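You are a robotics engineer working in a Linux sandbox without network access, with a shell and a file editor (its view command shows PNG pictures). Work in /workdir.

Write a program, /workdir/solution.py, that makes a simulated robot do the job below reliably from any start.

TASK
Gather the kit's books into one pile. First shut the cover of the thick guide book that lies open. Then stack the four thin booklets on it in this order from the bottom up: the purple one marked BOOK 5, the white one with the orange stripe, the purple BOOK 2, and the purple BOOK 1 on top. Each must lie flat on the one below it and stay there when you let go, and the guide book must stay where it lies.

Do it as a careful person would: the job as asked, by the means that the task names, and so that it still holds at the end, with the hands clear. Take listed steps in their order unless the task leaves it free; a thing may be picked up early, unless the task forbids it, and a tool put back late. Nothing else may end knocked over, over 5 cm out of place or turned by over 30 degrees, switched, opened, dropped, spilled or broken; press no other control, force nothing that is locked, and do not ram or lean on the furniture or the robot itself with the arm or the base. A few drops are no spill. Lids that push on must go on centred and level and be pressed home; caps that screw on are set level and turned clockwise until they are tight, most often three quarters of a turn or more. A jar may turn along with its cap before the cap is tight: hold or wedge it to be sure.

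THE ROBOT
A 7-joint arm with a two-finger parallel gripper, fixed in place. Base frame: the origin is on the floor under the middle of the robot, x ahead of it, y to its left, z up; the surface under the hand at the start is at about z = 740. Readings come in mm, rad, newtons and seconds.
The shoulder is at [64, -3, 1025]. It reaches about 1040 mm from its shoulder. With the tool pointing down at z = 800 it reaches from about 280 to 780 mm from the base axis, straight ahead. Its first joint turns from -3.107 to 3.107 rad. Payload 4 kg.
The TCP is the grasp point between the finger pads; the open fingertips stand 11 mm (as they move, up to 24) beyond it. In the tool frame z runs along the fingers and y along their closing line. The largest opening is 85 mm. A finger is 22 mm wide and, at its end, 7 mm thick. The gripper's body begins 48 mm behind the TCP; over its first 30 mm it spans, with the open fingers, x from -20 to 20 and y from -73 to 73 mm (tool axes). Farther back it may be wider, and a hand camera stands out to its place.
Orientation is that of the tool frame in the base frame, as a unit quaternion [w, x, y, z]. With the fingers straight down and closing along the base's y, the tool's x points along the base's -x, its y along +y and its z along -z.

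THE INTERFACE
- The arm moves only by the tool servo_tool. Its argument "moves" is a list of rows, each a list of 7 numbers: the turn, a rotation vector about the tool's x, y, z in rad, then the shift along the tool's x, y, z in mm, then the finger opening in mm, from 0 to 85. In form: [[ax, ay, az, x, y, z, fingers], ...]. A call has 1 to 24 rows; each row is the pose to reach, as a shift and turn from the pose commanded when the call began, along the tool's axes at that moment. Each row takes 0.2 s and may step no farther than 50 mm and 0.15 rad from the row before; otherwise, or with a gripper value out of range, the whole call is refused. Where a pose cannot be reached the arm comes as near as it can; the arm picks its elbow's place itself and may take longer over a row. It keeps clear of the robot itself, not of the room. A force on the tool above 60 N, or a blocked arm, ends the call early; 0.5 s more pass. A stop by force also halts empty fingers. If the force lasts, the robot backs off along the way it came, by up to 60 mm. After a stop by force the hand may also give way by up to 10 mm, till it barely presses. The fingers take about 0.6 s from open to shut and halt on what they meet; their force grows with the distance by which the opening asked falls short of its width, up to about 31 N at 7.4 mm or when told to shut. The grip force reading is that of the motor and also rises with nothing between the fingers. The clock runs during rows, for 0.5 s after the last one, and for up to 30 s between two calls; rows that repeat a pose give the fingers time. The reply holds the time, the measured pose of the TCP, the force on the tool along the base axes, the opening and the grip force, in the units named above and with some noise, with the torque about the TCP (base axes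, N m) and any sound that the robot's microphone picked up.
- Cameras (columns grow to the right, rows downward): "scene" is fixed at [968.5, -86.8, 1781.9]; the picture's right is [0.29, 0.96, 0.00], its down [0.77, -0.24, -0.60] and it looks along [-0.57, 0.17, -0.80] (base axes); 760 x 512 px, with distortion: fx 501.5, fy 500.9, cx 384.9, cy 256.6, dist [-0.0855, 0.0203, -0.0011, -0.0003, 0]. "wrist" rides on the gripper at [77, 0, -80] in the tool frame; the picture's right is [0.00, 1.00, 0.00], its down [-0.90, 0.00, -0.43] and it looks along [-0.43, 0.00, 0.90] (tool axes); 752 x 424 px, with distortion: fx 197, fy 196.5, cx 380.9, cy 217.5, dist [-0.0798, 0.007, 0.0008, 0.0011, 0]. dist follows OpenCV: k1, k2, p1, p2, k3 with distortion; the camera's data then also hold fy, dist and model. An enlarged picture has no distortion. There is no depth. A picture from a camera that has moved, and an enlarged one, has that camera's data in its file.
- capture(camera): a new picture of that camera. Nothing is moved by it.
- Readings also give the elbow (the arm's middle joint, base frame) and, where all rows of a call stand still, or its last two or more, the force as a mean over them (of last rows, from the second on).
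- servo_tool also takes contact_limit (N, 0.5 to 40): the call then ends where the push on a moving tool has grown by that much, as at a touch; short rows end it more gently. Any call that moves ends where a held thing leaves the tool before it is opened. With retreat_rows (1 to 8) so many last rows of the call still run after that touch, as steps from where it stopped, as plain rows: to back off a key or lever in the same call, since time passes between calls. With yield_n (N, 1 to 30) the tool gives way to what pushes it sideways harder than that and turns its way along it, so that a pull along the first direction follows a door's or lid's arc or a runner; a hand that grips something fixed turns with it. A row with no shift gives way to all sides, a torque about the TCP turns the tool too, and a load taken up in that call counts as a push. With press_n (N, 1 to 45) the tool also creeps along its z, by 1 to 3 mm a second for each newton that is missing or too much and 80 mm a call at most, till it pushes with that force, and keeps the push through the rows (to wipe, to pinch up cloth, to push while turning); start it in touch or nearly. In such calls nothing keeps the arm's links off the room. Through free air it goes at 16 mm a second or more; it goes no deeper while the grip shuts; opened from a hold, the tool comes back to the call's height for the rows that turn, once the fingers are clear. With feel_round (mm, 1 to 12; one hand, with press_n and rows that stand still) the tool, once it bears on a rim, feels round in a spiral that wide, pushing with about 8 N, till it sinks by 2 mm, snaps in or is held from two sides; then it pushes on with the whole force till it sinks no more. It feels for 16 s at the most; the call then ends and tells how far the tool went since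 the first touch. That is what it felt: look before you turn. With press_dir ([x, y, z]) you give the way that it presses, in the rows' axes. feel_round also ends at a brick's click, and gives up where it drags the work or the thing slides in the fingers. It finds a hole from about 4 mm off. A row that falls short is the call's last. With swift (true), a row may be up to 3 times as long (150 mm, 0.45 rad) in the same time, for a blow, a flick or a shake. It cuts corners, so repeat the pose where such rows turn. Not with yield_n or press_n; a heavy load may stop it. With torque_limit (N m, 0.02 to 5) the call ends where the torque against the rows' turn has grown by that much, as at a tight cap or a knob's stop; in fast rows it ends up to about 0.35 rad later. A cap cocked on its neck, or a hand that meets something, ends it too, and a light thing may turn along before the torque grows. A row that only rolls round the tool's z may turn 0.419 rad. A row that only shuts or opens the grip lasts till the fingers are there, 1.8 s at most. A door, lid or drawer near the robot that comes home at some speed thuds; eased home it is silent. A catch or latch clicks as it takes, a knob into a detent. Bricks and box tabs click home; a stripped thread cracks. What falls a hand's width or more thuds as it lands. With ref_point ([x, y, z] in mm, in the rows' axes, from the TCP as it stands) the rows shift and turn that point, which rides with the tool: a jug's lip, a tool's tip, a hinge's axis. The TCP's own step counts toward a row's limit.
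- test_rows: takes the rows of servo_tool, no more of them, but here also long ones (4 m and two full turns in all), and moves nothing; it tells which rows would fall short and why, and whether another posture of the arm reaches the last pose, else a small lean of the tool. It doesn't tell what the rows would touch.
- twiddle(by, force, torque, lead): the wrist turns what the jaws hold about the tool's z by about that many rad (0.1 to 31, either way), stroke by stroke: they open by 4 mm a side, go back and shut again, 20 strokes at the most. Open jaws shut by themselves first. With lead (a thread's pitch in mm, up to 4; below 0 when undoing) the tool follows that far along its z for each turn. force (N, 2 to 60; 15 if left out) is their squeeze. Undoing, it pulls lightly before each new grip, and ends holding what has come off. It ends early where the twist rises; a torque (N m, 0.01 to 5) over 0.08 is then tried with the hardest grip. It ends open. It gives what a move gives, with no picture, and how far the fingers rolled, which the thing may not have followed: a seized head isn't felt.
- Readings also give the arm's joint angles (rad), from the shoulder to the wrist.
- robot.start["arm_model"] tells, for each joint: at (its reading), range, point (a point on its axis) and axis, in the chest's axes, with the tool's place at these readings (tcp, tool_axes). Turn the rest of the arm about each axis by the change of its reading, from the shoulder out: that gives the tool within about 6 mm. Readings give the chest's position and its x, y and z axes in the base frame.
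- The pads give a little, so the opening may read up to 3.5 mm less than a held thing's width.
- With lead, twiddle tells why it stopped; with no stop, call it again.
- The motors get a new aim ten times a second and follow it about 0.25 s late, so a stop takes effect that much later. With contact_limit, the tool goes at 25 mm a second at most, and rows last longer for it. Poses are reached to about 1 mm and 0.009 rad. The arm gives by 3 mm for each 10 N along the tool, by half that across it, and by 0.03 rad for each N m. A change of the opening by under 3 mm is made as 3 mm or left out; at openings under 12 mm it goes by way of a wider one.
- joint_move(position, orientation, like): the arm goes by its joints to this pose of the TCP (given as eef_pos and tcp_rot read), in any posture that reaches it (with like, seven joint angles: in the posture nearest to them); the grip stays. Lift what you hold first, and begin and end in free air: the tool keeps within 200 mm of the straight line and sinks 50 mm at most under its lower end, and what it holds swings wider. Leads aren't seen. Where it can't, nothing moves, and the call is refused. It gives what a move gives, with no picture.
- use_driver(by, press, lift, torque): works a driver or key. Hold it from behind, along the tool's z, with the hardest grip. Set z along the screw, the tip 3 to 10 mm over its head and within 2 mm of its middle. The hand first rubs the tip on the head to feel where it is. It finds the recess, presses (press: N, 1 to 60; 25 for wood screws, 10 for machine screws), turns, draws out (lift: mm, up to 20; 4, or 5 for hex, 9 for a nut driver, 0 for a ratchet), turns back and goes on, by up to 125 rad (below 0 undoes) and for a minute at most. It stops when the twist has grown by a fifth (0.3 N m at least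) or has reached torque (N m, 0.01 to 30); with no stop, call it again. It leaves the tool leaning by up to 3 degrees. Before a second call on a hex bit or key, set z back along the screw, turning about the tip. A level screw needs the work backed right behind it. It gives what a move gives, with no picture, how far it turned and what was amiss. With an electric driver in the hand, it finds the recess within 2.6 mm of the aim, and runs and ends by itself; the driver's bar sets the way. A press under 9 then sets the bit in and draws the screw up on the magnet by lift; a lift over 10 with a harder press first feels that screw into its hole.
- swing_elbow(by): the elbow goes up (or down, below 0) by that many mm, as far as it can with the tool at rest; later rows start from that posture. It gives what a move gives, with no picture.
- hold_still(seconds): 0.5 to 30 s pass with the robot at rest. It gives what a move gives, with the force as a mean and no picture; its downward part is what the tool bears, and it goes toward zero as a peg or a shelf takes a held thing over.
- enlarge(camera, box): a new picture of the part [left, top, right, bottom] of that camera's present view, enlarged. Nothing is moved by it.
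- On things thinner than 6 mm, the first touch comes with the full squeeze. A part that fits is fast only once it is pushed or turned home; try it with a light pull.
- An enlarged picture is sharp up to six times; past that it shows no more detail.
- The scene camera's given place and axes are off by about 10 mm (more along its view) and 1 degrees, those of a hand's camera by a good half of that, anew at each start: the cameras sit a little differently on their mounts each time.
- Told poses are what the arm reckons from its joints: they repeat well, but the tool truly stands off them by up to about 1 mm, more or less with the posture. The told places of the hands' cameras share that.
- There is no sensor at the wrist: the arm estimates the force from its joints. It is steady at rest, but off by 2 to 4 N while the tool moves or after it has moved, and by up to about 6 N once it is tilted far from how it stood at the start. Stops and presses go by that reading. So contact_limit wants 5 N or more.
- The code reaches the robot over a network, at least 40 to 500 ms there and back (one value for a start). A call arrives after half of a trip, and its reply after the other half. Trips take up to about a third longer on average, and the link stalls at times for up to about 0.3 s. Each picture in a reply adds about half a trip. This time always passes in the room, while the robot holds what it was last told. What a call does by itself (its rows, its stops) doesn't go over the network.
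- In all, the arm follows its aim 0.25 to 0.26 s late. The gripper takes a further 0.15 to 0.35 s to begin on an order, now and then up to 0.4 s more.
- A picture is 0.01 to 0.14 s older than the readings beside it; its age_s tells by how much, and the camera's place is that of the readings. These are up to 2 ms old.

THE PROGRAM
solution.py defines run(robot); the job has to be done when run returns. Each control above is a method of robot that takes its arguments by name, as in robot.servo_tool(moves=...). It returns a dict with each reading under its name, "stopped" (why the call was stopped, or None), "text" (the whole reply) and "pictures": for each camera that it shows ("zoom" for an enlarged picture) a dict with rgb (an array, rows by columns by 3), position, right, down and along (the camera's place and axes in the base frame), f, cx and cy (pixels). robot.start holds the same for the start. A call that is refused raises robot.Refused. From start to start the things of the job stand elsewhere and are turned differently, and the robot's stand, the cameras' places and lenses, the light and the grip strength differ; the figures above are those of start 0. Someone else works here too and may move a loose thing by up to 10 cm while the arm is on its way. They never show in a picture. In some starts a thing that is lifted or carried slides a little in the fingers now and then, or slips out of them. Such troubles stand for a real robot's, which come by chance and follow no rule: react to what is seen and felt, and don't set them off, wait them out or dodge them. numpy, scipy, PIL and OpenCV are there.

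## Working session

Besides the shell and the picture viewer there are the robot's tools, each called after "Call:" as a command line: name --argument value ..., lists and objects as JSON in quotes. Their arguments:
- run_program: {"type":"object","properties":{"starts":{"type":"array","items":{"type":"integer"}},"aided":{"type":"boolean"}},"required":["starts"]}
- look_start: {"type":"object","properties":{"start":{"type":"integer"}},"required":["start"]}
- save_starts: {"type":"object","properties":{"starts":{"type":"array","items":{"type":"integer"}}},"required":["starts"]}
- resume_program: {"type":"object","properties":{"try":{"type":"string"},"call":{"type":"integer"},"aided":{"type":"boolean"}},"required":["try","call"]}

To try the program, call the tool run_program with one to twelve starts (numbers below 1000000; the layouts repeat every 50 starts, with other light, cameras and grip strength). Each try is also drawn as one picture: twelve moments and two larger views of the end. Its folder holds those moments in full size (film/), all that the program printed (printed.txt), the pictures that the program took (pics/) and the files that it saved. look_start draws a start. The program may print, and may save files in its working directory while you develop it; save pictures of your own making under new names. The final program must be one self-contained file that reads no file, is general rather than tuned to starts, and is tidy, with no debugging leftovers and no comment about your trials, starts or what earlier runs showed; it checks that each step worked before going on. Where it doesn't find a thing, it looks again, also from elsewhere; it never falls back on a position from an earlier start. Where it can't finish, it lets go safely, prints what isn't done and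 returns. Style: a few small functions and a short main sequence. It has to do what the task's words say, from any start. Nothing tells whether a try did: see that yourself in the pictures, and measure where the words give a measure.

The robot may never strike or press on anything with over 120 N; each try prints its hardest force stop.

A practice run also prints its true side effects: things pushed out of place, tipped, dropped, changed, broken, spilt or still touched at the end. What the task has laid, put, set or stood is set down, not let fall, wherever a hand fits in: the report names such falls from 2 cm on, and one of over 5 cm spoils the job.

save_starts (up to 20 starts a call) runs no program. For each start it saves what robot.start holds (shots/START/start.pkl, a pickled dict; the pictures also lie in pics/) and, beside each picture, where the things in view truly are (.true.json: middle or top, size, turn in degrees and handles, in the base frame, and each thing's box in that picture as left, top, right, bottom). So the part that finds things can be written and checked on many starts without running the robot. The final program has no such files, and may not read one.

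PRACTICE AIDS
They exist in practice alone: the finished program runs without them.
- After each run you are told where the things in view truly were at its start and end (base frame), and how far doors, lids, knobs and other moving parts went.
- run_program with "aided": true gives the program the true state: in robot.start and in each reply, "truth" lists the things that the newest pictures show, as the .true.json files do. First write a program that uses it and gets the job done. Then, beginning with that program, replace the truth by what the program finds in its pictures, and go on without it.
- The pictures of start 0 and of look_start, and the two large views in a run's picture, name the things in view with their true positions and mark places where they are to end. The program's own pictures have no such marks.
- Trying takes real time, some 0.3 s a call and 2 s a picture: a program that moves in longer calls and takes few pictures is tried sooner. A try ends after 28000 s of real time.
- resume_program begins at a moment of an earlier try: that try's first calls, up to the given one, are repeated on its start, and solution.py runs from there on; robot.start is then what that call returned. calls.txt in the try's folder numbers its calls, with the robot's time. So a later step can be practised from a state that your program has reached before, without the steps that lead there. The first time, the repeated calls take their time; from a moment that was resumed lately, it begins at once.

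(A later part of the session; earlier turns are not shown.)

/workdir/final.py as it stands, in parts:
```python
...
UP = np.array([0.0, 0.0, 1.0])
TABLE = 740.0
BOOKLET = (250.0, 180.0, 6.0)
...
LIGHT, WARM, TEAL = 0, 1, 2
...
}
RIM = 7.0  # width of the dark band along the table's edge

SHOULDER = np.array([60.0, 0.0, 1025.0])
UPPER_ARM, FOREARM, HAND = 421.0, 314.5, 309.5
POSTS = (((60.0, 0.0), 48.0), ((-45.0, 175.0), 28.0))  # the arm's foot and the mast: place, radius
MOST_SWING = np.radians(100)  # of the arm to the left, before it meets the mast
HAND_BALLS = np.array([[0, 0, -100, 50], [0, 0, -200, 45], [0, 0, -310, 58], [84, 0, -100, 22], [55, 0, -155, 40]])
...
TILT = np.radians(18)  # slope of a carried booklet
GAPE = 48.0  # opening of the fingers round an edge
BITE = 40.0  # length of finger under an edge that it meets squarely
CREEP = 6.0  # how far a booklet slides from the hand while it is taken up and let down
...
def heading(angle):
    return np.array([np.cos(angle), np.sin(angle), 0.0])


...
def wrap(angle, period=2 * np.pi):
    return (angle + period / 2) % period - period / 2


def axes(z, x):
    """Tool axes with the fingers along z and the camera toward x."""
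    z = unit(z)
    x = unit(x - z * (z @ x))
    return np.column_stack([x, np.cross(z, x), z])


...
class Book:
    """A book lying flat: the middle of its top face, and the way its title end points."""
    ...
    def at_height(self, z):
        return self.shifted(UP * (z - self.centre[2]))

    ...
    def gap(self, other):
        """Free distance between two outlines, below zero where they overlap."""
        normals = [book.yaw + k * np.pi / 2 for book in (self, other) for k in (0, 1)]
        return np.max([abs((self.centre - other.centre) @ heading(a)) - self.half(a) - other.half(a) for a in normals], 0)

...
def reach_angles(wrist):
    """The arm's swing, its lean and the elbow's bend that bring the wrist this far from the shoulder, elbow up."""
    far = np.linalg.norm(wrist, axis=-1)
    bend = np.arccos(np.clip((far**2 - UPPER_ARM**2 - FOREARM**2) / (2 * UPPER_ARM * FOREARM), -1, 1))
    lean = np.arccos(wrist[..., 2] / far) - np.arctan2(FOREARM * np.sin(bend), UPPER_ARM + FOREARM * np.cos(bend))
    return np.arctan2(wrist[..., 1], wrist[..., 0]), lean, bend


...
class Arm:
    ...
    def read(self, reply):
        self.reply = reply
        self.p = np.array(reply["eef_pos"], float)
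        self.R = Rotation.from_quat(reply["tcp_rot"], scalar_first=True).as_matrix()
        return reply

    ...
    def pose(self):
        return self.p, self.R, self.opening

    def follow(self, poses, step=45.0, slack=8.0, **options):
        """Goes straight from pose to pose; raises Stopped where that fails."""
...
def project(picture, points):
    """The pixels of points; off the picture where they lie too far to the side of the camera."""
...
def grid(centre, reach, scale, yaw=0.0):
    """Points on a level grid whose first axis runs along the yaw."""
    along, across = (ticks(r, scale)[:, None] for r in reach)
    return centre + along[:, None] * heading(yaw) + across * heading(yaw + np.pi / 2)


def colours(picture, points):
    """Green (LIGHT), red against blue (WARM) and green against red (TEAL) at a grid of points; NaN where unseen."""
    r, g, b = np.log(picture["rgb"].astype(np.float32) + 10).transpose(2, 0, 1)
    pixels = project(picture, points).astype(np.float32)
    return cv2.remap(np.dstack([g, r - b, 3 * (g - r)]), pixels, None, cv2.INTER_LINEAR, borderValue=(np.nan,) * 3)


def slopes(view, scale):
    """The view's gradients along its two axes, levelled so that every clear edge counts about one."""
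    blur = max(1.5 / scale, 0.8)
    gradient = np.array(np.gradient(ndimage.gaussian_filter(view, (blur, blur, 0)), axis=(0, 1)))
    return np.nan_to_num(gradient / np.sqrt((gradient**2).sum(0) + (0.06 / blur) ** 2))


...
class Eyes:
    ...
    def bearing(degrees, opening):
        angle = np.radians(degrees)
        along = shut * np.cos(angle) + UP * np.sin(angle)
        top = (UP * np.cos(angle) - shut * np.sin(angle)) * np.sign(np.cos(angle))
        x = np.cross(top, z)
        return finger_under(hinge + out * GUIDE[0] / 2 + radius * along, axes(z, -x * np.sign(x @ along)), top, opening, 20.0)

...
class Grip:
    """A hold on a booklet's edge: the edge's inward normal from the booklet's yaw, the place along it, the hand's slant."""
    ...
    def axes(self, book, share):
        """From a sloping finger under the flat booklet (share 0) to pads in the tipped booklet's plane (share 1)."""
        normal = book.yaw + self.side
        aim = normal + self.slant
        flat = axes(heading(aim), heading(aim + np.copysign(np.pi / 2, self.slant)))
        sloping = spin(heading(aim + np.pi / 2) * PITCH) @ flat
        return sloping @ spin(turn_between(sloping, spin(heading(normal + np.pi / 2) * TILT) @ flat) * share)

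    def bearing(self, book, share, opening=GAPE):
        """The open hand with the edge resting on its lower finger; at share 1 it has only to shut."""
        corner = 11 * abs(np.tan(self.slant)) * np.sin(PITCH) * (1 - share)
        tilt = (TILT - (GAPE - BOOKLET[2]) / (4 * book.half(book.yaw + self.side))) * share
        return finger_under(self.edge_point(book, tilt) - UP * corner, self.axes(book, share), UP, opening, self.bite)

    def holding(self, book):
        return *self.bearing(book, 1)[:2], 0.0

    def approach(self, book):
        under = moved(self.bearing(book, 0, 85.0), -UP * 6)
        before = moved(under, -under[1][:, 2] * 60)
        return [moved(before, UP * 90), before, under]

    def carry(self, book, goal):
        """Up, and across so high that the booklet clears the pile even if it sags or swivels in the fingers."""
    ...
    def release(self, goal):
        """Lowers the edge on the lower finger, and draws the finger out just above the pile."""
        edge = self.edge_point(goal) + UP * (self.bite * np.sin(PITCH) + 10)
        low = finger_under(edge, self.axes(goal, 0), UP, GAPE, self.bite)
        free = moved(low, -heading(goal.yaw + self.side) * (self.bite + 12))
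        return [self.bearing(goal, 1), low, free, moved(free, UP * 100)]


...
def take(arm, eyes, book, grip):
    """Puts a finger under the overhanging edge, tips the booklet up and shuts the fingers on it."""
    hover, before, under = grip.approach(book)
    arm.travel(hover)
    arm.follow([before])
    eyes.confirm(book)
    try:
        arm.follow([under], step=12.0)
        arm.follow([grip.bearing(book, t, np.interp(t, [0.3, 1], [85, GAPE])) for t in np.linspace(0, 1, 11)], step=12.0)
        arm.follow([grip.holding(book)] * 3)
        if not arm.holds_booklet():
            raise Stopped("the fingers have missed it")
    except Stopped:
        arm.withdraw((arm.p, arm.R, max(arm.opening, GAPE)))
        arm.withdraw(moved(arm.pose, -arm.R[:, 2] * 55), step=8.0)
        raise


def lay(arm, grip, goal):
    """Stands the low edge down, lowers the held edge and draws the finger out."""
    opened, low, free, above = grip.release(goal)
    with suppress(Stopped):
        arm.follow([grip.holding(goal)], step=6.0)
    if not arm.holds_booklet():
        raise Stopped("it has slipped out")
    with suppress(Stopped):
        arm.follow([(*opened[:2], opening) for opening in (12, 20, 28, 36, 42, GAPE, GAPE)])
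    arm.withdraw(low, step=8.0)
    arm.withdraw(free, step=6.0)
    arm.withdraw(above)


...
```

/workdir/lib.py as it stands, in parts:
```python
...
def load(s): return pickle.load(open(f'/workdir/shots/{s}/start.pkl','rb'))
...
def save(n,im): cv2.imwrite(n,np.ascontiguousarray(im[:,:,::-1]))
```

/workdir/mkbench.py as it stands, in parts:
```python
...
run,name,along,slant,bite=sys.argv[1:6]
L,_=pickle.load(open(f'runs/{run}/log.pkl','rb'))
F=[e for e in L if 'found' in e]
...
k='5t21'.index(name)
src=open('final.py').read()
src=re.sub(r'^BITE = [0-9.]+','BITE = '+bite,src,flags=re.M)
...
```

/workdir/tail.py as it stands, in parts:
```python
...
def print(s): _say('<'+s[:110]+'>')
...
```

Call:
run_program --starts '[102,152,157,259,180,175,184,150,163,177]'

```text
start 102: the program ran to its end; ended at 397 s after 158 calls; force stops 0; side effects: none; picture: runs/062_start102/film.png
truly, at the start (base frame, mm): guide book cover middle [256.0, -237.0, 772.0], turned to 175.0 degrees (shut 0.0, open 175.0); plan booklet middle [468.0, 61.0, 743.0], turned 179.0 degrees; assembly guide book middle [466.0, -242.0, 751.0], turned -1.0 degrees; plan booklet middle [490.0, 340.0, 743.0], turned -90.0 degrees; plan booklet middle [490.0, 530.0, 743.0], turned -90.0 degrees; plan booklet middle [490.0, 720.0, 743.0], turned -90.0 degrees
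truly, at the end (base frame, mm): guide book cover middle [466.0, -242.0, 763.0], turned to -0.0 degrees (shut 0.0, open 175.0); plan booklet middle [464.0, -240.0, 767.0], turned 89.0 degrees; assembly guide book middle [466.0, -242.0, 751.0], turned -1.0 degrees; plan booklet middle [464.0, -249.0, 773.0], turned 179.0 degrees; plan booklet middle [464.0, -252.0, 778.0], turned -180.0 degrees; plan booklet middle [464.0, -247.0, 784.0], turned 178.0 degrees; finished parts tray middle [720.0, -90.0, 754.0], turned -90.0 degrees; plate cleaner spray trigger middle [850.0, -140.0, 920.0], turned to -0.0 degrees (shut 0.0, open 20.0)
truly, parts that move: guide book cover turns from 0 (shut) to 175 (open) degrees: 175 at the start, -0 to 175 on the way, -0 at the end; plate cleaner spray trigger turns from 0 (shut) to 20 (open) degrees: -0 at the start, -0 to -0 on the way, -0 at the end; parts scale tare button slides from 0 (shut) to 2 (open) mm: -0 at the start, -0 to -0 on the way, -0 at the end
UNFOLD n7 edge 381.7 err[6 0 1] [-2 2 0] [0 0 0] 
5: [0 0 0] slide -40 -10 [0 0 -2] lift a0 s-48 t-88 [0 -4 0^] 
t: [0 0 0] slide -29 -80 [-2 0 0] lift a0 s-5 t-91 [-2 -12 1^] 
2: [0 0 0] slide -28 -270 [0 0 2] lift a19 s-5 t-92 [-2 -16 1^] 
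1: [2 0 0] slide -30 -540 [2 12 2] lift a19 s-20 t-93 [-2 -10 -1^] <The guide is shut and the four booklets are stacked on it.> t395 elbow 1094 j3 1.6

start 152: the program ran to its end; ended at 425 s after 171 calls; force stops 0; side effects: none; picture: runs/062_start152/film.png
truly, at the start (base frame, mm): guide book cover middle [256.0, -237.0, 772.0], turned to 175.0 degrees (shut 0.0, open 175.0); plan booklet middle [468.0, 61.0, 743.0], turned 179.0 degrees; assembly guide book middle [466.0, -242.0, 751.0], turned -1.0 degrees; plan booklet middle [490.0, 340.0, 743.0], turned -90.0 degrees; plan booklet middle [490.0, 530.0, 743.0], turned -90.0 degrees; plan booklet middle [490.0, 720.0, 743.0], turned -90.0 degrees
truly, at the end (base frame, mm): guide book cover middle [466.0, -242.0, 763.0], turned to -0.0 degrees (shut 0.0, open 175.0); plan booklet middle [467.0, -246.0, 767.0], turned 179.0 degrees; assembly guide book middle [466.0, -242.0, 751.0], turned -1.0 degrees; plan booklet middle [464.0, -239.0, 773.0], turned 179.0 degrees; plan booklet middle [464.0, -238.0, 778.0], turned 179.0 degrees; plan booklet middle [463.0, -239.0, 784.0], turned 179.0 degrees; finished parts tray middle [720.0, -90.0, 754.0], turned -90.0 degrees; plate cleaner spray trigger middle [850.0, -140.0, 920.0], turned to -0.0 degrees (shut 0.0, open 20.0)
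truly, parts that move: guide book cover turns from 0 (shut) to 175 (open) degrees: 175 at the start, -0 to 175 on the way, -0 at the end; plate cleaner spray trigger turns from 0 (shut) to 20 (open) degrees: -0 at the start, -0 to -0 on the way, -0 at the end; parts scale tare button slides from 0 (shut) to 2 (open) mm: -0 at the start, -0 to -0 on the way, -0 at the end; dryer dial turns from -45 (shut) to 45 (open) degrees: -45 at the start, -45 to -45 on the way, -45 at the end
UNFOLD n7 edge 387.7 err[-1  1  0] [-2 -2 0] <cover: it has been moved> [0 0 0] [0 0 0] 
5: [3 4 -1] slide -39 -10 <BOOK 5: it has been moved> [48 -15 0] slide -88 0 [0 2 0] lift a-91 s48 t0 [8 -2 1^] 
t: [0 -2 0] slide -26 -90 [-2 5 7] lift a0 s-20 t-97 [-2 -2 0^] 
2: [0 -4 0] slide -26 -280 [2 2 0] lift a0 s-5 t-91 [-2 0 1^] 
1: [2 -2 0] slide -27 -470 [2 10 1] lift a0 s-5 t-92 [-2 -2 0^] <The guide is shut and the four booklets are stacked on it.> t423 elbow 1110 j3 1.4

start 157: the program ran to its end; ended at 445 s after 172 calls; force stops 0; side effects: none; picture: runs/062_start157/film.png
truly, at the start (base frame, mm): guide book cover middle [277.0, -320.0, 772.0], turned to 175.0 degrees (shut 0.0, open 175.0); plan booklet middle [494.0, 33.0, 743.0], turned -180.0 degrees; assembly guide book middle [482.0, -276.0, 751.0], turned 12.0 degrees; plan booklet middle [490.0, 290.0, 743.0], turned -90.0 degrees; plan booklet middle [490.0, 480.0, 743.0], turned -90.0 degrees; plan booklet middle [490.0, 670.0, 743.0], turned -90.0 degrees
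truly, at the end (base frame, mm): guide book cover middle [482.0, -277.0, 763.0], turned to -0.0 degrees (shut 0.0, open 175.0); plan booklet middle [488.0, -281.0, 767.0], turned -165.0 degrees; assembly guide book middle [482.0, -277.0, 751.0], turned 13.0 degrees; plan booklet middle [480.0, -276.0, 773.0], turned -168.0 degrees; plan booklet middle [483.0, -282.0, 778.0], turned -168.0 degrees; plan booklet middle [483.0, -282.0, 784.0], turned -168.0 degrees; finished parts tray middle [720.0, -140.0, 754.0], turned -90.0 degrees; plate cleaner spray trigger middle [850.0, -190.0, 920.0], turned to -0.0 degrees (shut 0.0, open 20.0); sponge middle [715.0, 15.0, 756.0]
truly, parts that move: guide book cover turns from 0 (shut) to 175 (open) degrees: 175 at the start, -0 to 175 on the way, -0 at the end; plate cleaner spray trigger turns from 0 (shut) to 20 (open) degrees: -0 at the start, -0 to -0 on the way, -0 at the end; foot block jaw slides from 0 (shut) to 3 (open) mm: 3 at the start, 3 to 3 on the way, 3 at the end; parts scale tare button slides from 0 (shut) to 2 (open) mm: -0 at the start, -0 to -0 on the way, -0 at the end
UNFOLD ? n7 edge 382.7 err[ 8  6 -8] [-2 0 -1] <cover: it has been moved> [2 0 0] [-2 -2 0] 
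5: [0 0 0] slide -69 0 [-2 0 0] lift a-91 s48 t12 [12 2 3^] 
t: [0 0 0] slide -29 -110 [0 2 4] lift a0 s-35 t-82 [-0 -4 0^] 
2: [0 0 0] slide -29 -300 [0 0 0] lift a0 s-20 t-78 [3 -10 -1^] 
1: [0 0 0] slide -29 -410 [12 65 0] slide -12 -10 [0 2 3] lift a0 s-5 t-81 [3 -10 -0^] <The guide is shut and the four booklets are stacked on it.> t442 elbow 1057 j3 1.5

start 259: the program ran to its end; ended at 393 s after 166 calls; force stops 0; side effects: none; picture: runs/062_start259/film.png
truly, at the start (base frame, mm): guide book cover middle [500.0, -530.0, 772.0], turned to 175.0 degrees (shut 0.0, open 175.0); plan booklet middle [478.0, -14.0, 743.0], turned 179.0 degrees; assembly guide book middle [500.0, -320.0, 751.0], turned 90.0 degrees; plan booklet middle [490.0, 240.0, 743.0], turned -90.0 degrees; plan booklet middle [490.0, 430.0, 743.0], turned -90.0 degrees; plan booklet middle [490.0, 620.0, 743.0], turned -90.0 degrees
truly, at the end (base frame, mm): guide book cover middle [500.0, -323.0, 763.0], turned to -0.0 degrees (shut 0.0, open 175.0); plan booklet middle [497.0, -320.0, 767.0], turned 89.0 degrees; assembly guide book middle [500.0, -323.0, 751.0], turned 90.0 degrees; plan booklet middle [499.0, -322.0, 773.0], turned -90.0 degrees; plan booklet middle [502.0, -319.0, 778.0], turned -90.0 degrees; plan booklet middle [500.0, -323.0, 784.0], turned -91.0 degrees; finished parts tray middle [720.0, -190.0, 754.0], turned -90.0 degrees; plate cleaner spray trigger middle [850.0, -240.0, 920.0], turned to -0.0 degrees (shut 0.0, open 20.0); sponge middle [715.0, -35.0, 756.0]
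truly, parts that move: guide book cover turns from 0 (shut) to 175 (open) degrees: 175 at the start, -0 to 175 on the way, -0 at the end; plate cleaner spray trigger turns from 0 (shut) to 20 (open) degrees: -0 at the start, -0 to -0 on the way, -0 at the end; parts scale tare button slides from 0 (shut) to 2 (open) mm: -0 at the start, -0 to -0 on the way, -0 at the end; dryer dial turns from -45 (shut) to 45 (open) degrees: -45 at the start, -45 to -45 on the way, -45 at the end
UNFOLD n7 edge 380.9 err[-8  2  8] [-2 0 0] [0 0 0] 
5: [-2 0 0] slide -54 20 [0 -2 1] lift a30 s-48 t-90 [-3 -28 0^] NUDGE 3 22 0 [2 24 -1^] 
t: [0 0 0] slide -30 -350 [0 0 0] lift a-19 s35 t0 [5 -2 0^] 
2: [0 0 0] slide -30 -540 [3 0 -2] lift a-19 s35 t2 [8 2 0^] 
1: [-2 0 0] slide -30 -730 [4 18 -2] lift a0 s48 t2 [5 -2 0^] <The guide is shut and the four booklets are stacked on it.> t391 elbow 1020 j3 1.7

start 180: the program ran to its end; ended at 465 s after 165 calls; force stops 0; side effects: none; picture: runs/062_start180/film.png
truly, at the start (base frame, mm): guide book cover middle [400.0, -530.0, 772.0], turned to 175.0 degrees (shut 0.0, open 175.0); plan booklet middle [416.0, -55.0, 743.0], turned 13.0 degrees; assembly guide book middle [400.0, -320.0, 751.0], turned 90.0 degrees; plan booklet middle [390.0, 240.0, 743.0], turned -90.0 degrees; plan booklet middle [390.0, 430.0, 743.0], turned -90.0 degrees; plan booklet middle [390.0, 620.0, 743.0], turned -90.0 degrees
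truly, at the end (base frame, mm): guide book cover middle [400.0, -320.0, 763.0], turned to -0.0 degrees (shut 0.0, open 175.0); plan booklet middle [401.0, -321.0, 767.0], turned -91.0 degrees; assembly guide book middle [400.0, -320.0, 751.0], turned 90.0 degrees; plan booklet middle [399.0, -322.0, 773.0], turned -90.0 degrees; plan booklet middle [400.0, -321.0, 778.0], turned -90.0 degrees; plan booklet middle [403.0, -321.0, 784.0], turned -90.0 degrees; finished parts tray middle [620.0, -190.0, 754.0], turned -90.0 degrees; plate cleaner spray trigger middle [750.0, -240.0, 920.0], turned to -0.0 degrees (shut 0.0, open 20.0); sponge middle [615.0, -35.0, 756.0]
truly, parts that move: guide book cover turns from 0 (shut) to 175 (open) degrees: 175 at the start, -0 to 175 on the way, -0 at the end; plate cleaner spray trigger turns from 0 (shut) to 20 (open) degrees: -0 at the start, -0 to -0 on the way, -0 at the end; parts scale tare button slides from 0 (shut) to 2 (open) mm: -0 at the start, -0 to -0 on the way, -0 at the end; foot block jaw slides from 0 (shut) to 3 (open) mm: 3 at the start, 3 to 3 on the way, 3 at the end
UNFOLD n7 edge 279.9 err[ 0 -3  6] [-2 0 0] [2 -2 0] 
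5: [0 2 -0] NUDGE -94 -0 -13 [-90 0 -11] slide -1 60 [0 0 0] lift a91 s-48 t-92 [-2 -5 -2^] 
t: [0 0 0] slide -32 -350 [4 52 7] lift a0 s48 t-7 [3 0 0^] 
2: [0 2 0] slide -34 -540 [-2 0 -1] lift a-19 s35 t1 [5 0 0^] 
1: [0 2 0] slide -34 -730 [2 22 -2] lift a-19 s48 t2 [8 0 0^] <The guide is shut and the four booklets are stacked on it.> t462 elbow 1074 j3 1.2

start 175: the program ran to its end; ended at 414 s after 158 calls; force stops 0; side effects: none; picture: runs/062_start175/film.png
truly, at the start (base frame, mm): guide book cover middle [400.0, -430.0, 772.0], turned to 175.0 degrees (shut 0.0, open 175.0); plan booklet middle [389.0, 100.0, 743.0], turned -86.0 degrees; assembly guide book middle [400.0, -220.0, 751.0], turned 90.0 degrees; plan booklet middle [390.0, 340.0, 743.0], turned -90.0 degrees; plan booklet middle [390.0, 530.0, 743.0], turned -90.0 degrees; plan booklet middle [390.0, 720.0, 743.0], turned -90.0 degrees; plate cleaner spray trigger middle [750.0, -140.0, 920.0], turned to -0.0 degrees (shut 0.0, open 20.0); finished parts tray middle [620.0, -90.0, 754.0], turned -90.0 degrees
truly, at the end (base frame, mm): guide book cover middle [400.0, -220.0, 763.0], turned to -0.0 degrees (shut 0.0, open 175.0); plan booklet middle [402.0, -218.0, 767.0], turned -89.0 degrees; assembly guide book middle [400.0, -220.0, 751.0], turned 90.0 degrees; plan booklet middle [404.0, -219.0, 773.0], turned -90.0 degrees; plan booklet middle [404.0, -220.0, 778.0], turned -89.0 degrees; plan booklet middle [405.0, -220.0, 784.0], turned -90.0 degrees; finished parts tray middle [620.0, -90.0, 754.0], turned -90.0 degrees; plate cleaner spray trigger middle [750.0, -140.0, 920.0], turned to -0.0 degrees (shut 0.0, open 20.0); sponge middle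 [615.0, 65.0, 756.0]
truly, parts that move: guide book cover turns from 0 (shut) to 175 (open) degrees: 175 at the start, -0 to 175 on the way, -0 at the end; plate cleaner spray trigger turns from 0 (shut) to 20 (open) degrees: -0 at the start, -0 to -0 on the way, -0 at the end; parts scale tare button slides from 0 (shut) to 2 (open) mm: -0 at the start, -0 to -0 on the way, -0 at the end; foot block jaw slides from 0 (shut) to 3 (open) mm: 3 at the start, 3 to 3 on the way, 3 at the end
UNFOLD n7 edge 282.6 err[0 6 7] [0 0 0] [0 0 0] 
5: [0 -2 0] slide -32 -100 [2 4 -0] lift a-56 s48 t-4 [8 4 1^] 
t: [-2 -2 0] slide -28 -350 [3 12 0] lift a-56 s48 t0 [5 2 0^] 
2: [0 -4 0] slide -29 -540 [0 2 0] lift a-56 s48 t0 [10 3 0^] 
1: [0 -2 0] slide -29 -730 [2 4 4] lift a-37 s48 t-4 [10 2 0^] <The guide is shut and the four booklets are stacked on it.> t412 elbow 1134 j3 1.9

start 184: the program ran to its end; ended at 408 s after 182 calls; force stops 0; side effects: none; picture: runs/062_start184/film.png
truly, at the start (base frame, mm): guide book cover middle [400.0, -430.0, 772.0], turned to 175.0 degrees (shut 0.0, open 175.0); plan booklet middle [390.0, 40.0, 743.0], turned -90.0 degrees; assembly guide book middle [400.0, -220.0, 751.0], turned 90.0 degrees; plan booklet middle [374.0, 289.0, 743.0], turned 3.0 degrees; plan booklet middle [390.0, 530.0, 743.0], turned -90.0 degrees; plan booklet middle [390.0, 720.0, 743.0], turned -90.0 degrees
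truly, at the end (base frame, mm): guide book cover middle [401.0, -220.0, 763.0], turned to -0.0 degrees (shut 0.0, open 175.0); plan booklet middle [411.0, -219.0, 767.0], turned -89.0 degrees; assembly guide book middle [401.0, -220.0, 751.0], turned 90.0 degrees; plan booklet middle [401.0, -229.0, 773.0], turned -90.0 degrees; plan booklet middle [407.0, -219.0, 778.0], turned -89.0 degrees; plan booklet middle [402.0, -223.0, 784.0], turned -180.0 degrees; finished parts tray middle [620.0, -90.0, 754.0], turned -90.0 degrees; plate cleaner spray trigger middle [750.0, -140.0, 920.0], turned to -0.0 degrees (shut 0.0, open 20.0); sponge middle [615.0, 65.0, 756.0]
truly, parts that move: guide book cover turns from 0 (shut) to 175 (open) degrees: 175 at the start, -0 to 175 on the way, -0 at the end; plate cleaner spray trigger turns from 0 (shut) to 20 (open) degrees: -0 at the start, -0 to -0 on the way, -0 at the end; parts scale tare button slides from 0 (shut) to 2 (open) mm: -0 at the start, -0 to -0 on the way, -0 at the end; foot block jaw slides from 0 (shut) to 3 (open) mm: 3 at the start, 3 to 3 on the way, 3 at the end
UNFOLD n7 edge 281.5 err[-4  3 -1] [-2 0 0] [2 -2 0] 
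5: [0 0 0] slide -29 -50 [2 2 0] lift a-56 s48 t0 [15 4 0^] 
t: [0 -2 0] slide -49 -30 [2 -2 -9] lift a0 s-48 t-84 [-0 -14 0^] 
2: [0 0 0] slide -31 -540 [0 6 1] lift a-56 s48 t-1 [12 2 1^] 
1: [0 0 0] slide -31 -730 <BOOK 1: it has been moved> [4 -50 0] slide -34 -680 [-4 18 -5] NUDGE 4 0 5 [5 0 2] lift a56 s-48 t-87 [4 -22 2^] NUDGE -4 16 -2 [-4 14 -2^] <The guide is shut and the four booklets are stacked on it.> t407 elbow 1070 j3 1.2

start 150: the program ran to its end; ended at 418 s after 155 calls; force stops 0; side effects: none; picture: runs/062_start150/film.png
truly, at the start (base frame, mm): guide book cover middle [147.0, -295.0, 772.0], turned to 175.0 degrees (shut 0.0, open 175.0); plan booklet middle [401.0, 72.0, 743.0], turned -81.0 degrees; assembly guide book middle [357.0, -292.0, 751.0], turned 1.0 degrees; plan booklet middle [390.0, 340.0, 743.0], turned -90.0 degrees; plan booklet middle [390.0, 530.0, 743.0], turned -90.0 degrees; plan booklet middle [390.0, 720.0, 743.0], turned -90.0 degrees
truly, at the end (base frame, mm): guide book cover middle [357.0, -295.0, 763.0], turned to -0.0 degrees (shut 0.0, open 175.0); plan booklet middle [356.0, -291.0, 767.0], turned -178.0 degrees; assembly guide book middle [357.0, -295.0, 751.0], turned 2.0 degrees; plan booklet middle [358.0, -296.0, 773.0], turned -178.0 degrees; plan booklet middle [356.0, -295.0, 778.0], turned -178.0 degrees; plan booklet middle [358.0, -295.0, 784.0], turned -178.0 degrees; finished parts tray middle [620.0, -90.0, 754.0], turned -90.0 degrees; spare nut bag middle [521.0, -552.0, 749.0], turned -90.0 degrees
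truly, parts that move: guide book cover turns from 0 (shut) to 175 (open) degrees: 175 at the start, -0 to 175 on the way, -0 at the end; plate cleaner spray trigger turns from 0 (shut) to 20 (open) degrees: -0 at the start, -0 to -0 on the way, -0 at the end; parts scale tare button slides from 0 (shut) to 2 (open) mm: -0 at the start, -0 to -0 on the way, -0 at the end; dryer dial turns from -45 (shut) to 45 (open) degrees: -45 at the start, -45 to -45 on the way, -45 at the end
UNFOLD n7 edge 282.9 err[-3 -3 -7] [2 0 0] [0 -4 1] 
5: [0 0 0] NUDGE -41 -0 -9 [-38 0 -6] lift a19 s-48 t-92 [-2 -2 0^] 
t: [0 0 0] slide -29 -260 [-2 0 0] lift a0 s-48 t-88 [2 -5 -0^] 
2: [0 0 0] slide -29 -450 [4 14 -2] lift a0 s-48 t-87 [-2 -5 0^] 
1: [0 0 0] slide -29 -640 [5 30 0] lift a0 s-48 t-88 [2 -5 0^] <The guide is shut and the four booklets are stacked on it.> t416 elbow 1128 j3 1.3

start 163: the program ran to its end; ended at 380 s after 156 calls; force stops 0; side effects: none; picture: runs/062_start163/film.png
truly, at the start (base frame, mm): guide book cover middle [167.0, -324.0, 772.0], turned to 175.0 degrees (shut 0.0, open 175.0); plan booklet middle [398.0, -34.0, 743.0], turned -103.0 degrees; assembly guide book middle [377.0, -327.0, 751.0], turned -1.0 degrees; plan booklet middle [390.0, 290.0, 743.0], turned -90.0 degrees; plan booklet middle [390.0, 480.0, 743.0], turned -90.0 degrees; plan booklet middle [375.0, 713.0, 743.0], turned -88.0 degrees; sponge middle [615.0, 15.0, 756.0]; short steel rod middle [566.0, 175.0, 745.0], turned -55.0 degrees; short steel rod middle [587.0, 161.0, 745.0], turned 162.0 degrees; clamp thumb screw middle [700.0, 178.0, 798.0], turned -90.0 degrees; short steel rod middle [635.0, 183.0, 745.0], turned -5.0 degrees
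truly, at the end (base frame, mm): guide book cover middle [377.0, -329.0, 763.0], turned to -0.0 degrees (shut 0.0, open 175.0); plan booklet middle [376.0, -322.0, 767.0], turned -179.0 degrees; assembly guide book middle [377.0, -329.0, 751.0], turned 0.0 degrees; plan booklet middle [376.0, -333.0, 773.0], turned -180.0 degrees; plan booklet middle [371.0, -330.0, 778.0], turned 178.0 degrees; plan booklet middle [372.0, -338.0, 784.0], turned 178.0 degrees; finished parts tray middle [620.0, -140.0, 754.0], turned -90.0 degrees; spare nut bag middle [521.0, -602.0, 749.0], turned -90.0 degrees
truly, parts that move: guide book cover turns from 0 (shut) to 175 (open) degrees: 175 at the start, -0 to 175 on the way, -0 at the end; parts scale tare button slides from 0 (shut) to 2 (open) mm: -0 at the start, -0 to -0 on the way, -0 at the end; plate cleaner spray trigger turns from 0 (shut) to 20 (open) degrees: -0 at the start, -0 to -0 on the way, -0 at the end
UNFOLD n7 edge 282.9 err[ 1  1 -1] [0 0 0] [-2 -4 0] 
5: [0 0 0] slide -41 90 [3 -4 -1] lift a0 s-35 t-76 [2 2 2^] 
t: [0 0 0] slide -29 -210 [-2 -2 0] lift a0 s-48 t-90 [0 -8 0^] 
2: [0 0 0] slide -29 -400 [0 -2 0] lift a0 s-48 t-90 [-5 -5 -2^] 
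1: [0 0 0] slide -14 -520 [4 6 -2] lift a0 s-48 t-90 [-4 -14 -2^] <The guide is shut and the four booklets are stacked on it.> t378 elbow 1121 j3 1.7

start 177: the program ran to its end; ended at 368 s after 156 calls; force stops 0; side effects: none; picture: runs/062_start177/film.png
truly, at the start (base frame, mm): guide book cover middle [202.0, -223.0, 772.0], turned to 175.0 degrees (shut 0.0, open 175.0); plan booklet middle [390.0, 40.0, 743.0], turned -90.0 degrees; assembly guide book middle [412.0, -217.0, 751.0], turned 2.0 degrees; plan booklet middle [397.0, 284.0, 743.0], turned -87.0 degrees; plan booklet middle [390.0, 530.0, 743.0], turned -90.0 degrees; plan booklet middle [393.0, 753.0, 743.0], turned 96.0 degrees
truly, at the end (base frame, mm): guide book cover middle [412.0, -218.0, 763.0], turned to -0.0 degrees (shut 0.0, open 175.0); plan booklet middle [419.0, -219.0, 767.0], turned 180.0 degrees; assembly guide book middle [412.0, -218.0, 751.0], turned 2.0 degrees; plan booklet middle [409.0, -216.0, 773.0], turned -179.0 degrees; plan booklet middle [410.0, -222.0, 778.0], turned -179.0 degrees; plan booklet middle [409.0, -229.0, 784.0], turned 0.0 degrees; finished parts tray middle [620.0, -90.0, 754.0], turned -90.0 degrees; plate cleaner spray trigger middle [750.0, -140.0, 920.0], turned to -0.0 degrees (shut 0.0, open 20.0); sponge middle [615.0, 65.0, 756.0]
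truly, parts that move: guide book cover turns from 0 (shut) to 175 (open) degrees: 175 at the start, -0 to 175 on the way, -0 at the end; plate cleaner spray trigger turns from 0 (shut) to 20 (open) degrees: -0 at the start, -0 to -0 on the way, -0 at the end; parts scale tare button slides from 0 (shut) to 2 (open) mm: -0 at the start, -0 to -0 on the way, -0 at the end; dryer dial turns from -45 (shut) to 45 (open) degrees: -45 at the start, -45 to -45 on the way, -45 at the end
UNFOLD n7 edge 282.2 err[-10   8  14] [-2 2 0] [0 -2 0] 
5: [0 0 0] slide -28 40 [3 -2 -7] lift a0 s-48 t-81 [8 -2 -2^] 
t: [0 -2 0] slide -35 40 [2 0 0] lift a0 s-48 t-92 [-2 -3 -0^] 
2: [0 -2 0] slide -28 -450 [2 0 0] lift a0 s-48 t-88 [-0 -10 -2^] 
1: [0 -2 -0] slide -32 -310 [5 7 -2] lift a0 s-48 t-92 [-2 -17 -2^] <The guide is shut and the four booklets are stacked on it.> t366 elbow 1085 j3 1.8
```

```bash
cd /workdir; cat > t12.py <<'E'
import pickle,sys
from final import *
import final
def comps(poses):
    p, R = np.array([pose[0] for pose in poses]), np.array([pose[1] for pose in poses])
    wrist = p - HAND * R[:, :, 2] - SHOULDER
    far, (swing, lean, bend) = np.linalg.norm(wrist, axis=-1), reach_angles(wrist)
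    balls = p[..., None, :2] + (HAND_BALLS[:, :3] @ R.transpose(0, 2, 1))[..., :2]
    posts = [(np.linalg.norm(balls - at, axis=-1) - HAND_BALLS[:, 3]).min(-1) - radius for at, radius in POSTS]
    x, y, z = R[:, :, 2].T
    cb = z * np.sin(lean + bend) - (x * np.cos(swing) + y * np.sin(swing)) * np.cos(lean + bend)
    A=np.array([far - 250, 725 - far, 200 * (MOST_SWING - swing), 150 * (0.6 - cb), *posts])
    return ' '.join('%s %.0f@%d'%(n,a.min(),a.argmin()) for n,a in zip('near far swing cock foot mast'.split(),A))
for run,name,lv,al in (('062_start184','BOOK 1',3,(-56,)),('050_start134','BOOK 1',3,(-56,)),('062_start102','BOOK 5',0,(-91,)),('062_start152','BOOK 5',0,(-91,))):
    L,_=pickle.load(open(f'runs/{run}/log.pkl','rb'))
    F=[e['found'] for e in L if 'found' in e]
    pile=Book(**[f for f in F if f['name']=='guide'][-1]).at_height(764.+6*lv)
    b=Book(**[f for f in F if f['name']==name and f['centre'][2]<750][-1])
    side = wrap(-b.yaw) - wrap(-b.yaw, np.pi / 2); yaw=b.yaw+wrap(pile.yaw - b.yaw, np.pi / 2)
    print(run,b.centre,np.degrees(b.yaw),b.gap(pile))
    for s in (48,55):
        g=Grip(side,al[0],np.radians(s)); goal = replace(b, centre=pile.centre + UP * 6 - heading(yaw + side) * CREEP, yaw=yaw)
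        print('  ',s,comps([*g.approach(b), *g.carry(b, goal), *g.release(goal)]))
E
python t12.py; cat runs/0[3-6]*/printed.txt | grep -o 'edge [0-9.]*' | awk '{e=$2; d=e-280; d=d-50*int((d+25)/50); printf "%.0f\n", d}' | sort -n | uniq -c | tr '\n' ';'
python - <<'E'
import pickle,sys
sys.path.insert(0,'/workdir')
from final import *
from PIL import Image
L,_=pickle.load(open('/workdir/runs/062_start152/log.pkl','rb'))
pts=grid(np.array([390,0,TABLE]),(60,800),1.5)
rows=[]
for e in L[4:7]:
    p=e['pic']; rows.append(cv2.remap(p['rgb'],project(p,pts).astype(np.float32),None,cv2.INTER_LINEAR))
Image.fromarray(np.vstack(rows)).save('/workdir/my/edge152.png')
for e in L[4:7]:
    v=colours(e['pic'],pts); s=np.nansum(slopes(v,1.5)[0,...,LIGHT]*np.exp(v[...,LIGHT]),1); print(np.round(ndimage.gaussian_filter(s,1)[26:56:1]/1000).astype(int))
print(pts[26:56,0,0])
E
```

```text
062_start184 [361.           7.22521664 746.        ] 177.49999999999994 28.805174244305434
   48 near -13@2 far 213@10 swing 645@11 cock 113@2 foot 1@0 mast 218@2
   55 near 7@2 far 184@10 swing 635@2 cock 129@2 foot 13@2 mast 225@2
050_start134 [358.           1.00915854 746.        ] 178.00000000000003 22.000497047672255
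   48 near -5@2 far 215@10 swing 645@11 cock 119@2 foot 6@0 mast 222@2
   55 near 15@2 far 186@10 swing 637@2 cock 135@2 foot 14@2 mast 230@2
062_start102 [426.32446155  51.72300854 746.        ] 87.5 16.993404952191014
   48 near -2@0 far 143@10 swing 561@2 cock 82@2 foot 77@0 mast 283@0
   55 near 29@0 far 111@10 swing 555@2 cock 103@2 foot 88@0 mast 294@2
062_start152 [432.32446155  50.08185968 746.        ] 89.00000000000001 18.854117946895315
   48 near 11@0 far 141@10 swing 555@2 cock 87@2 foot 90@0 mast 294@0
   55 near 42@0 far 109@10 swing 550@2 cock 108@2 foot 99@0 mast 304@2
      1 -2;      5 -1;      6 -0;     11 0;     13 1;     17 2;     10 3;      8 4;      2 5;      1 8;[ 45  26   8  -4  -8  -7  -4   0   3   3   1  -3  -8 -10  -7   2  12  20
  26  29  29  23  12   2  -6 -10 -12 -12 -11  -9]
[ 27  15   6   2   2   4   8  11  13  11   6  -3 -10 -10  -2  10  20  26
  28  26  19   7  -3  -9 -11 -11 -10 -10 -10  -9]
[ 15   9   4   3   4   7  11  16  20  21  21  22  23  20  16  18  25  30
  27  16   3  -6 -10 -12 -12 -11 -10  -9  -8  -7]
[369.  370.5 372.  373.5 375.  376.5 378.  379.5 381.  382.5 384.  385.5
 387.  388.5 390.  391.5 393.  394.5 396.  397.5 399.  400.5 402.  403.5
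 405.  406.5 408.  409.5 411.  412.5]
```

View /workdir/my/edge152.png

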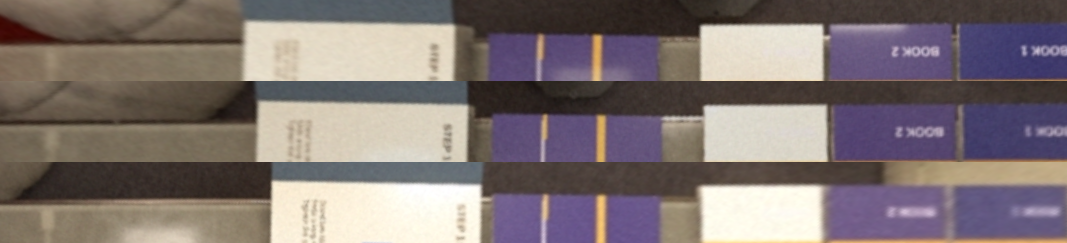

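```bash
cd /workdir; python - <<'E'
import pickle,glob
from final import *
S=[pickle.load(open(f,'rb')) for f in sorted(glob.glob('shots/*/start.pkl'))[:40]]
m=S[0]['arm_model']; js=m['joints'] if 'joints' in m else m
print([j['range'] for j in js] if isinstance(js,list) else js)
print(np.array([s['chest position'] for s in S]).min(0),np.array([s['chest position'] for s in S]).max(0))
D=[]
for f in glob.glob('runs/0[3-6]*/joints.pkl'):
    for j in pickle.load(open(f,'rb')):
        far=np.linalg.norm(j[2]-HAND*j[3][:,2]-SHOULDER)
        if j[4][3]>2.4: D.append((j[4][3],far,np.sqrt(421**2+314.5**2+2*421*314.5*np.cos(j[4][3])),j[4][2]))
D=np.array(D); print(len(D),np.percentile(D[:,1]-D[:,2],[0,5,50,95,100]).round(1)); print(D[np.argsort(-D[:,0])[:8]].round(2)); print(D[np.argsort(D[:,1])[:8]].round(2))
E
```

```text
{'at': [0.97686, 0.26197, 0.01414, 1.36345, -0.00419, 1.51547, 2.17817], 'range': [[-3.05433, 3.05433], [-2.19911, 2.19911], [-3.05433, 3.05433], [0.03491, 2.53073], [-3.05433, 3.05433], [-2.04204, 2.04204], [-3.05433, 3.05433]], 'point': [[60.0, 0.0, -128.4], [64.5, -3.0, 0.0], [100.2, 38.6, 203.2], [125.5, 87.3, 406.4], [239.1, 261.8, 395.0], [299.4, 348.7, 389.2], [299.3, 349.0, 221.8]], 'axis': [[0.0, 0.0, 1.0], [-0.8287, 0.5597, 0.0], [-0.1449, -0.2146, -0.9659], [-0.8209, 0.571, -0.0037], [-0.5703, -0.8196, 0.0545], [-0.8208, 0.5712, 0.0005], [0.0, -0.0009, 1.0]], 'slides': [False, False, False, False, False, False, False], 'tcp': [299.3, 349.1, 79.7], 'tool_axes': [[-1.0, 0.0005, 0.0], [0.0005, 1.0, 0.0009], [0.0, 0.0009, -1.0]]}
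[-2.0000e-01 -2.0000e-01  1.0246e+03] [2.000e-01 1.000e-01 1.025e+03]
309 [-7.3 -4.   3.4  7.6  8.6]
[[  2.52 252.13 248.29   0.42]
 [  2.51 253.01 248.92   0.6 ]
 [  2.51 257.15 249.23   1.02]
 [  2.51 253.98 249.23   0.52]
 [  2.5  259.98 252.67   1.02]
 [  2.5  258.26 254.24   0.55]
 [  2.49 260.86 255.49   0.66]
 [  2.49 261.29 255.8    0.68]]
[[ 2.5200e+00  2.5213e+02  2.4829e+02  4.2000e-01]
 [ 2.5100e+00  2.5301e+02  2.4892e+02  6.0000e-01]
 [ 2.5100e+00  2.5398e+02  2.4923e+02  5.2000e-01]
 [ 2.4900e+00  2.5595e+02  2.5706e+02 -2.5000e-01]
 [ 2.5100e+00  2.5715e+02  2.4923e+02  1.0200e+00]
 [ 2.5000e+00  2.5826e+02  2.5424e+02  5.5000e-01]
 [ 2.4700e+00  2.5953e+02  2.6145e+02 -1.9000e-01]
 [ 2.4800e+00  2.5981e+02  2.6020e+02 -2.0000e-02]]
```

```bash
cd /workdir; python mkbench.py 062_start102 5 -91 54 40; cp solution.py b1.py; python mkbench.py 062_start184 1 -56 54 40
```

```text
062_start102 call 43
062_start184 call 152
```

Call:
resume_program --try "062_start184" --call 152 --aided true

```text
start 184: the program ran to its end; ended at 384 s after 17 calls; force stops 0; side effects: none; picture: runs/063_start184/film.png
truly, at the start (base frame, mm): guide book cover middle [400.0, -430.0, 772.0], turned to 175.0 degrees (shut 0.0, open 175.0); plan booklet middle [390.0, 40.0, 743.0], turned -90.0 degrees; assembly guide book middle [400.0, -220.0, 751.0], turned 90.0 degrees; plan booklet middle [374.0, 289.0, 743.0], turned 3.0 degrees; plan booklet middle [390.0, 530.0, 743.0], turned -90.0 degrees; plan booklet middle [390.0, 720.0, 743.0], turned -90.0 degrees
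truly, at the end (base frame, mm): guide book cover middle [401.0, -220.0, 763.0], turned to -0.0 degrees (shut 0.0, open 175.0); plan booklet middle [411.0, -219.0, 767.0], turned -89.0 degrees; assembly guide book middle [401.0, -220.0, 751.0], turned 90.0 degrees; plan booklet middle [401.0, -229.0, 773.0], turned -90.0 degrees; plan booklet middle [424.0, -220.0, 778.0], turned -87.0 degrees; plan booklet middle [418.0, -224.0, 784.0], turned -91.0 degrees; spare nut bag middle [521.0, -552.0, 749.0], turned -90.0 degrees
truly, parts that move: guide book cover turns from 0 (shut) to 175 (open) degrees: 175 at the start, -0 to 175 on the way, -0 at the end; plate cleaner spray trigger turns from 0 (shut) to 20 (open) degrees: -0 at the start, -0 to -0 on the way, -0 at the end; parts scale tare button slides from 0 (shut) to 2 (open) mm: -0 at the start, -0 to -0 on the way, -0 at the end; foot block jaw slides from 0 (shut) to 3 (open) mm: 3 at the start, 3 to 3 on the way, 3 at the end
under 85.1 0.1 [362.   9. 743.] -92.0  LB 31.4 gap 13.1 creep 1
t1 47.9 0.8 [376.  10. 769.] -91.0  LB 4.8 gap -1.0 creep 15
shut 6.1 32.7 [383.  12. 779.] -91.0 bite 6.5 slope 17.1 creep 22
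over 6.1 33.2 [ 420. -221.  867.] -92.0 bite -1.5 slope 20.3 creep 26
end 47.9 0.0 [ 401. -229.  773.] -90.0  creep 7
```

```bash
cd /workdir; cp b1.py solution.py
```

```text
(no output)
```

Call:
resume_program --try "062_start102" --call 43 --aided true

```text
start 102: the program ran to its end; ended at 160 s after 17 calls; force stops 0; side effects: none; picture: runs/064_start102/film.png
truly, at the start (base frame, mm): guide book cover middle [256.0, -237.0, 772.0], turned to 175.0 degrees (shut 0.0, open 175.0); plan booklet middle [468.0, 61.0, 743.0], turned 179.0 degrees; assembly guide book middle [466.0, -242.0, 751.0], turned -1.0 degrees; plan booklet middle [490.0, 340.0, 743.0], turned -90.0 degrees; plan booklet middle [490.0, 530.0, 743.0], turned -90.0 degrees; plan booklet middle [490.0, 720.0, 743.0], turned -90.0 degrees
truly, at the end (base frame, mm): guide book cover middle [466.0, -242.0, 763.0], turned to -0.0 degrees (shut 0.0, open 175.0); plan booklet middle [467.0, -241.0, 767.0], turned -179.0 degrees; assembly guide book middle [466.0, -242.0, 751.0], turned -1.0 degrees; plan booklet middle [490.0, 340.0, 743.0], turned -90.0 degrees; plan booklet middle [490.0, 530.0, 743.0], turned -90.0 degrees; plan booklet middle [490.0, 720.0, 743.0], turned -90.0 degrees; spare nut bag middle [621.0, -552.0, 749.0], turned -90.0 degrees
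truly, parts that move: guide book cover turns from 0 (shut) to 175 (open) degrees: 175 at the start, -0 to 175 on the way, -0 at the end; plate cleaner spray trigger turns from 0 (shut) to 20 (open) degrees: -0 at the start, -0 to -0 on the way, -0 at the end
under 85.2 0.1 [429.  52. 743.] 178.0  LB 28.5 gap 15.3 creep 3
t1 48.0 0.6 [431.  52. 760.] 178.0  LB 21.4 gap -0.1 creep 5
shut 6.0 31.6 [437.  54. 770.] 178.0 bite 22.8 slope 17.5 creep 11
over 5.5 31.3 [ 467. -239.  845.] 179.0 bite 22.7 slope 19.2 creep 9
end 47.5 0.0 [ 467. -241.  767.] -179.0  creep 10
```

```bash
cd /workdir; cmp final.py final_v4.py && python - <<'E'
s=open('final.py').read()
def rep(a,b):
    global s
    assert s.count(a)==1,(a,s.count(a)); s=s.replace(a,b)
rep("GAPE = 48.0","GAPE = 60.0")
rep("RIM = 7.0","RIM = 8.5")
rep("def bearing(self, book, share, opening=GAPE):","def bearing(self, book, share):")
rep("self.axes(book, share), UP, opening, self.bite)","self.axes(book, share), UP, GAPE, self.bite)")
rep("self.bearing(book, 0, 85.0)","self.bearing(book, 0)")
rep("grip.bearing(book, t, np.interp(t, [0.3, 1], [85, GAPE]))","grip.bearing(book, t)")
rep("(12, 20, 28, 36, 42, GAPE, GAPE)","(*range(12, int(GAPE), 8), GAPE, GAPE)")
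open('final.py','w').write(s)
s=open('mkbench.py').read()
rep("grip.bearing(book, t, np.interp(t, [0.3, 1], [85, GAPE]))","grip.bearing(book, t)")
open('mkbench.py','w').write(s)
E
python mkbench.py 062_start184 1 -56 54 40
```

```text
062_start184 call 152
```

Call:
resume_program --try "062_start184" --call 152 --aided true

```text
start 184: the program crashed; ended at 365 s after 4 calls; force stops 0; side effects: none; picture: runs/065_start184/film.png
truly, at the start (base frame, mm): guide book cover middle [400.0, -430.0, 772.0], turned to 175.0 degrees (shut 0.0, open 175.0); plan booklet middle [390.0, 40.0, 743.0], turned -90.0 degrees; assembly guide book middle [400.0, -220.0, 751.0], turned 90.0 degrees; plan booklet middle [374.0, 289.0, 743.0], turned 3.0 degrees; plan booklet middle [390.0, 530.0, 743.0], turned -90.0 degrees; plan booklet middle [390.0, 720.0, 743.0], turned -90.0 degrees
truly, at the end (base frame, mm): guide book cover middle [401.0, -220.0, 763.0], turned to -0.0 degrees (shut 0.0, open 175.0); plan booklet middle [411.0, -219.0, 767.0], turned -89.0 degrees; assembly guide book middle [401.0, -220.0, 751.0], turned 90.0 degrees; plan booklet middle [401.0, -229.0, 773.0], turned -90.0 degrees; plan booklet middle [407.0, -219.0, 778.0], turned -89.0 degrees; plan booklet middle [362.0, 9.0, 743.0], turned -92.0 degrees; finished parts tray middle [620.0, -90.0, 754.0], turned -90.0 degrees; sponge middle [615.0, 65.0, 756.0]; short steel rod middle [566.0, 225.0, 745.0], turned -55.0 degrees
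truly, parts that move: guide book cover turns from 0 (shut) to 175 (open) degrees: 175 at the start, -0 to 175 on the way, -0 at the end
Traceback (most recent call last):
  File "solution.py", line 882, in run
    arm.follow([under], step=12.0); shot('under')
    ~~~~~~~~~~^^^^^^^^^^^^^^^^^^^^
  File "solution.py", line 217, in follow
    raise Stopped(reply["stopped"] or "the arm fell short")
<run_path>.Stopped: the arm fell short
```

```bash
cd /workdir; cp final_v4.py final.py; python - <<'E'
s=open('final.py').read()
def rep(a,b):
    global s
    assert s.count(a)==1,(a,s.count(a)); s=s.replace(a,b)
rep("RIM = 7.0","RIM = 8.5")
rep("tilt = (TILT - (GAPE - BOOKLET[2])","tilt = (TILT - (opening - BOOKLET[2])")
rep("grip.bearing(book, t, np.interp(t, [0.3, 1], [85, GAPE]))","grip.bearing(book, t, 85.0)")
rep("arm.follow([grip.holding(book)] * 3)","arm.follow([(arm.p, arm.R, 0.0)] * 3)")
open('final.py','w').write(s)
s=open('mkbench.py').read()
rep("grip.bearing(book, t)","grip.bearing(book, t, 85.0)")
rep("arm.follow([grip.holding(book)] * 3)","arm.follow([(arm.p, arm.R, 0.0)] * 3)")
open('mkbench.py','w').write(s)
E
python mkbench.py 062_start184 1 -56 54 40
```

```text
062_start184 call 152
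```

Call:
resume_program --try "062_start184" --call 152 --aided true

```text
start 184: the program ran to its end; ended at 384 s after 17 calls; force stops 0; side effects: none; picture: runs/066_start184/film.png
truly, at the start (base frame, mm): guide book cover middle [400.0, -430.0, 772.0], turned to 175.0 degrees (shut 0.0, open 175.0); plan booklet middle [390.0, 40.0, 743.0], turned -90.0 degrees; assembly guide book middle [400.0, -220.0, 751.0], turned 90.0 degrees; plan booklet middle [374.0, 289.0, 743.0], turned 3.0 degrees; plan booklet middle [390.0, 530.0, 743.0], turned -90.0 degrees; plan booklet middle [390.0, 720.0, 743.0], turned -90.0 degrees
truly, at the end (base frame, mm): guide book cover middle [401.0, -220.0, 763.0], turned to -0.0 degrees (shut 0.0, open 175.0); plan booklet middle [411.0, -219.0, 767.0], turned -89.0 degrees; assembly guide book middle [401.0, -220.0, 751.0], turned 90.0 degrees; plan booklet middle [401.0, -229.0, 773.0], turned -90.0 degrees; plan booklet middle [407.0, -219.0, 778.0], turned -89.0 degrees; plan booklet middle [408.0, -222.0, 784.0], turned -89.0 degrees; spare nut bag middle [521.0, -552.0, 749.0], turned -90.0 degrees
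truly, parts that move: guide book cover turns from 0 (shut) to 175 (open) degrees: 175 at the start, -0 to 175 on the way, -0 at the end
under 85.1 0.0 [362.   9. 743.] -92.0  LB 31.9 gap 14.1 creep 1
t1 85.1 0.0 [366.   9. 762.] -92.0  LB 21.3 gap -0.3 creep 5
shut 6.1 32.8 [384.  15. 780.] -93.0 bite 21.7 slope 16.9 creep 23
over 6.1 32.9 [ 408. -221.  874.] -91.0 bite 22.4 slope 19.1 creep 14
end 47.9 0.1 [ 408. -222.  784.] -89.0  creep 14
```

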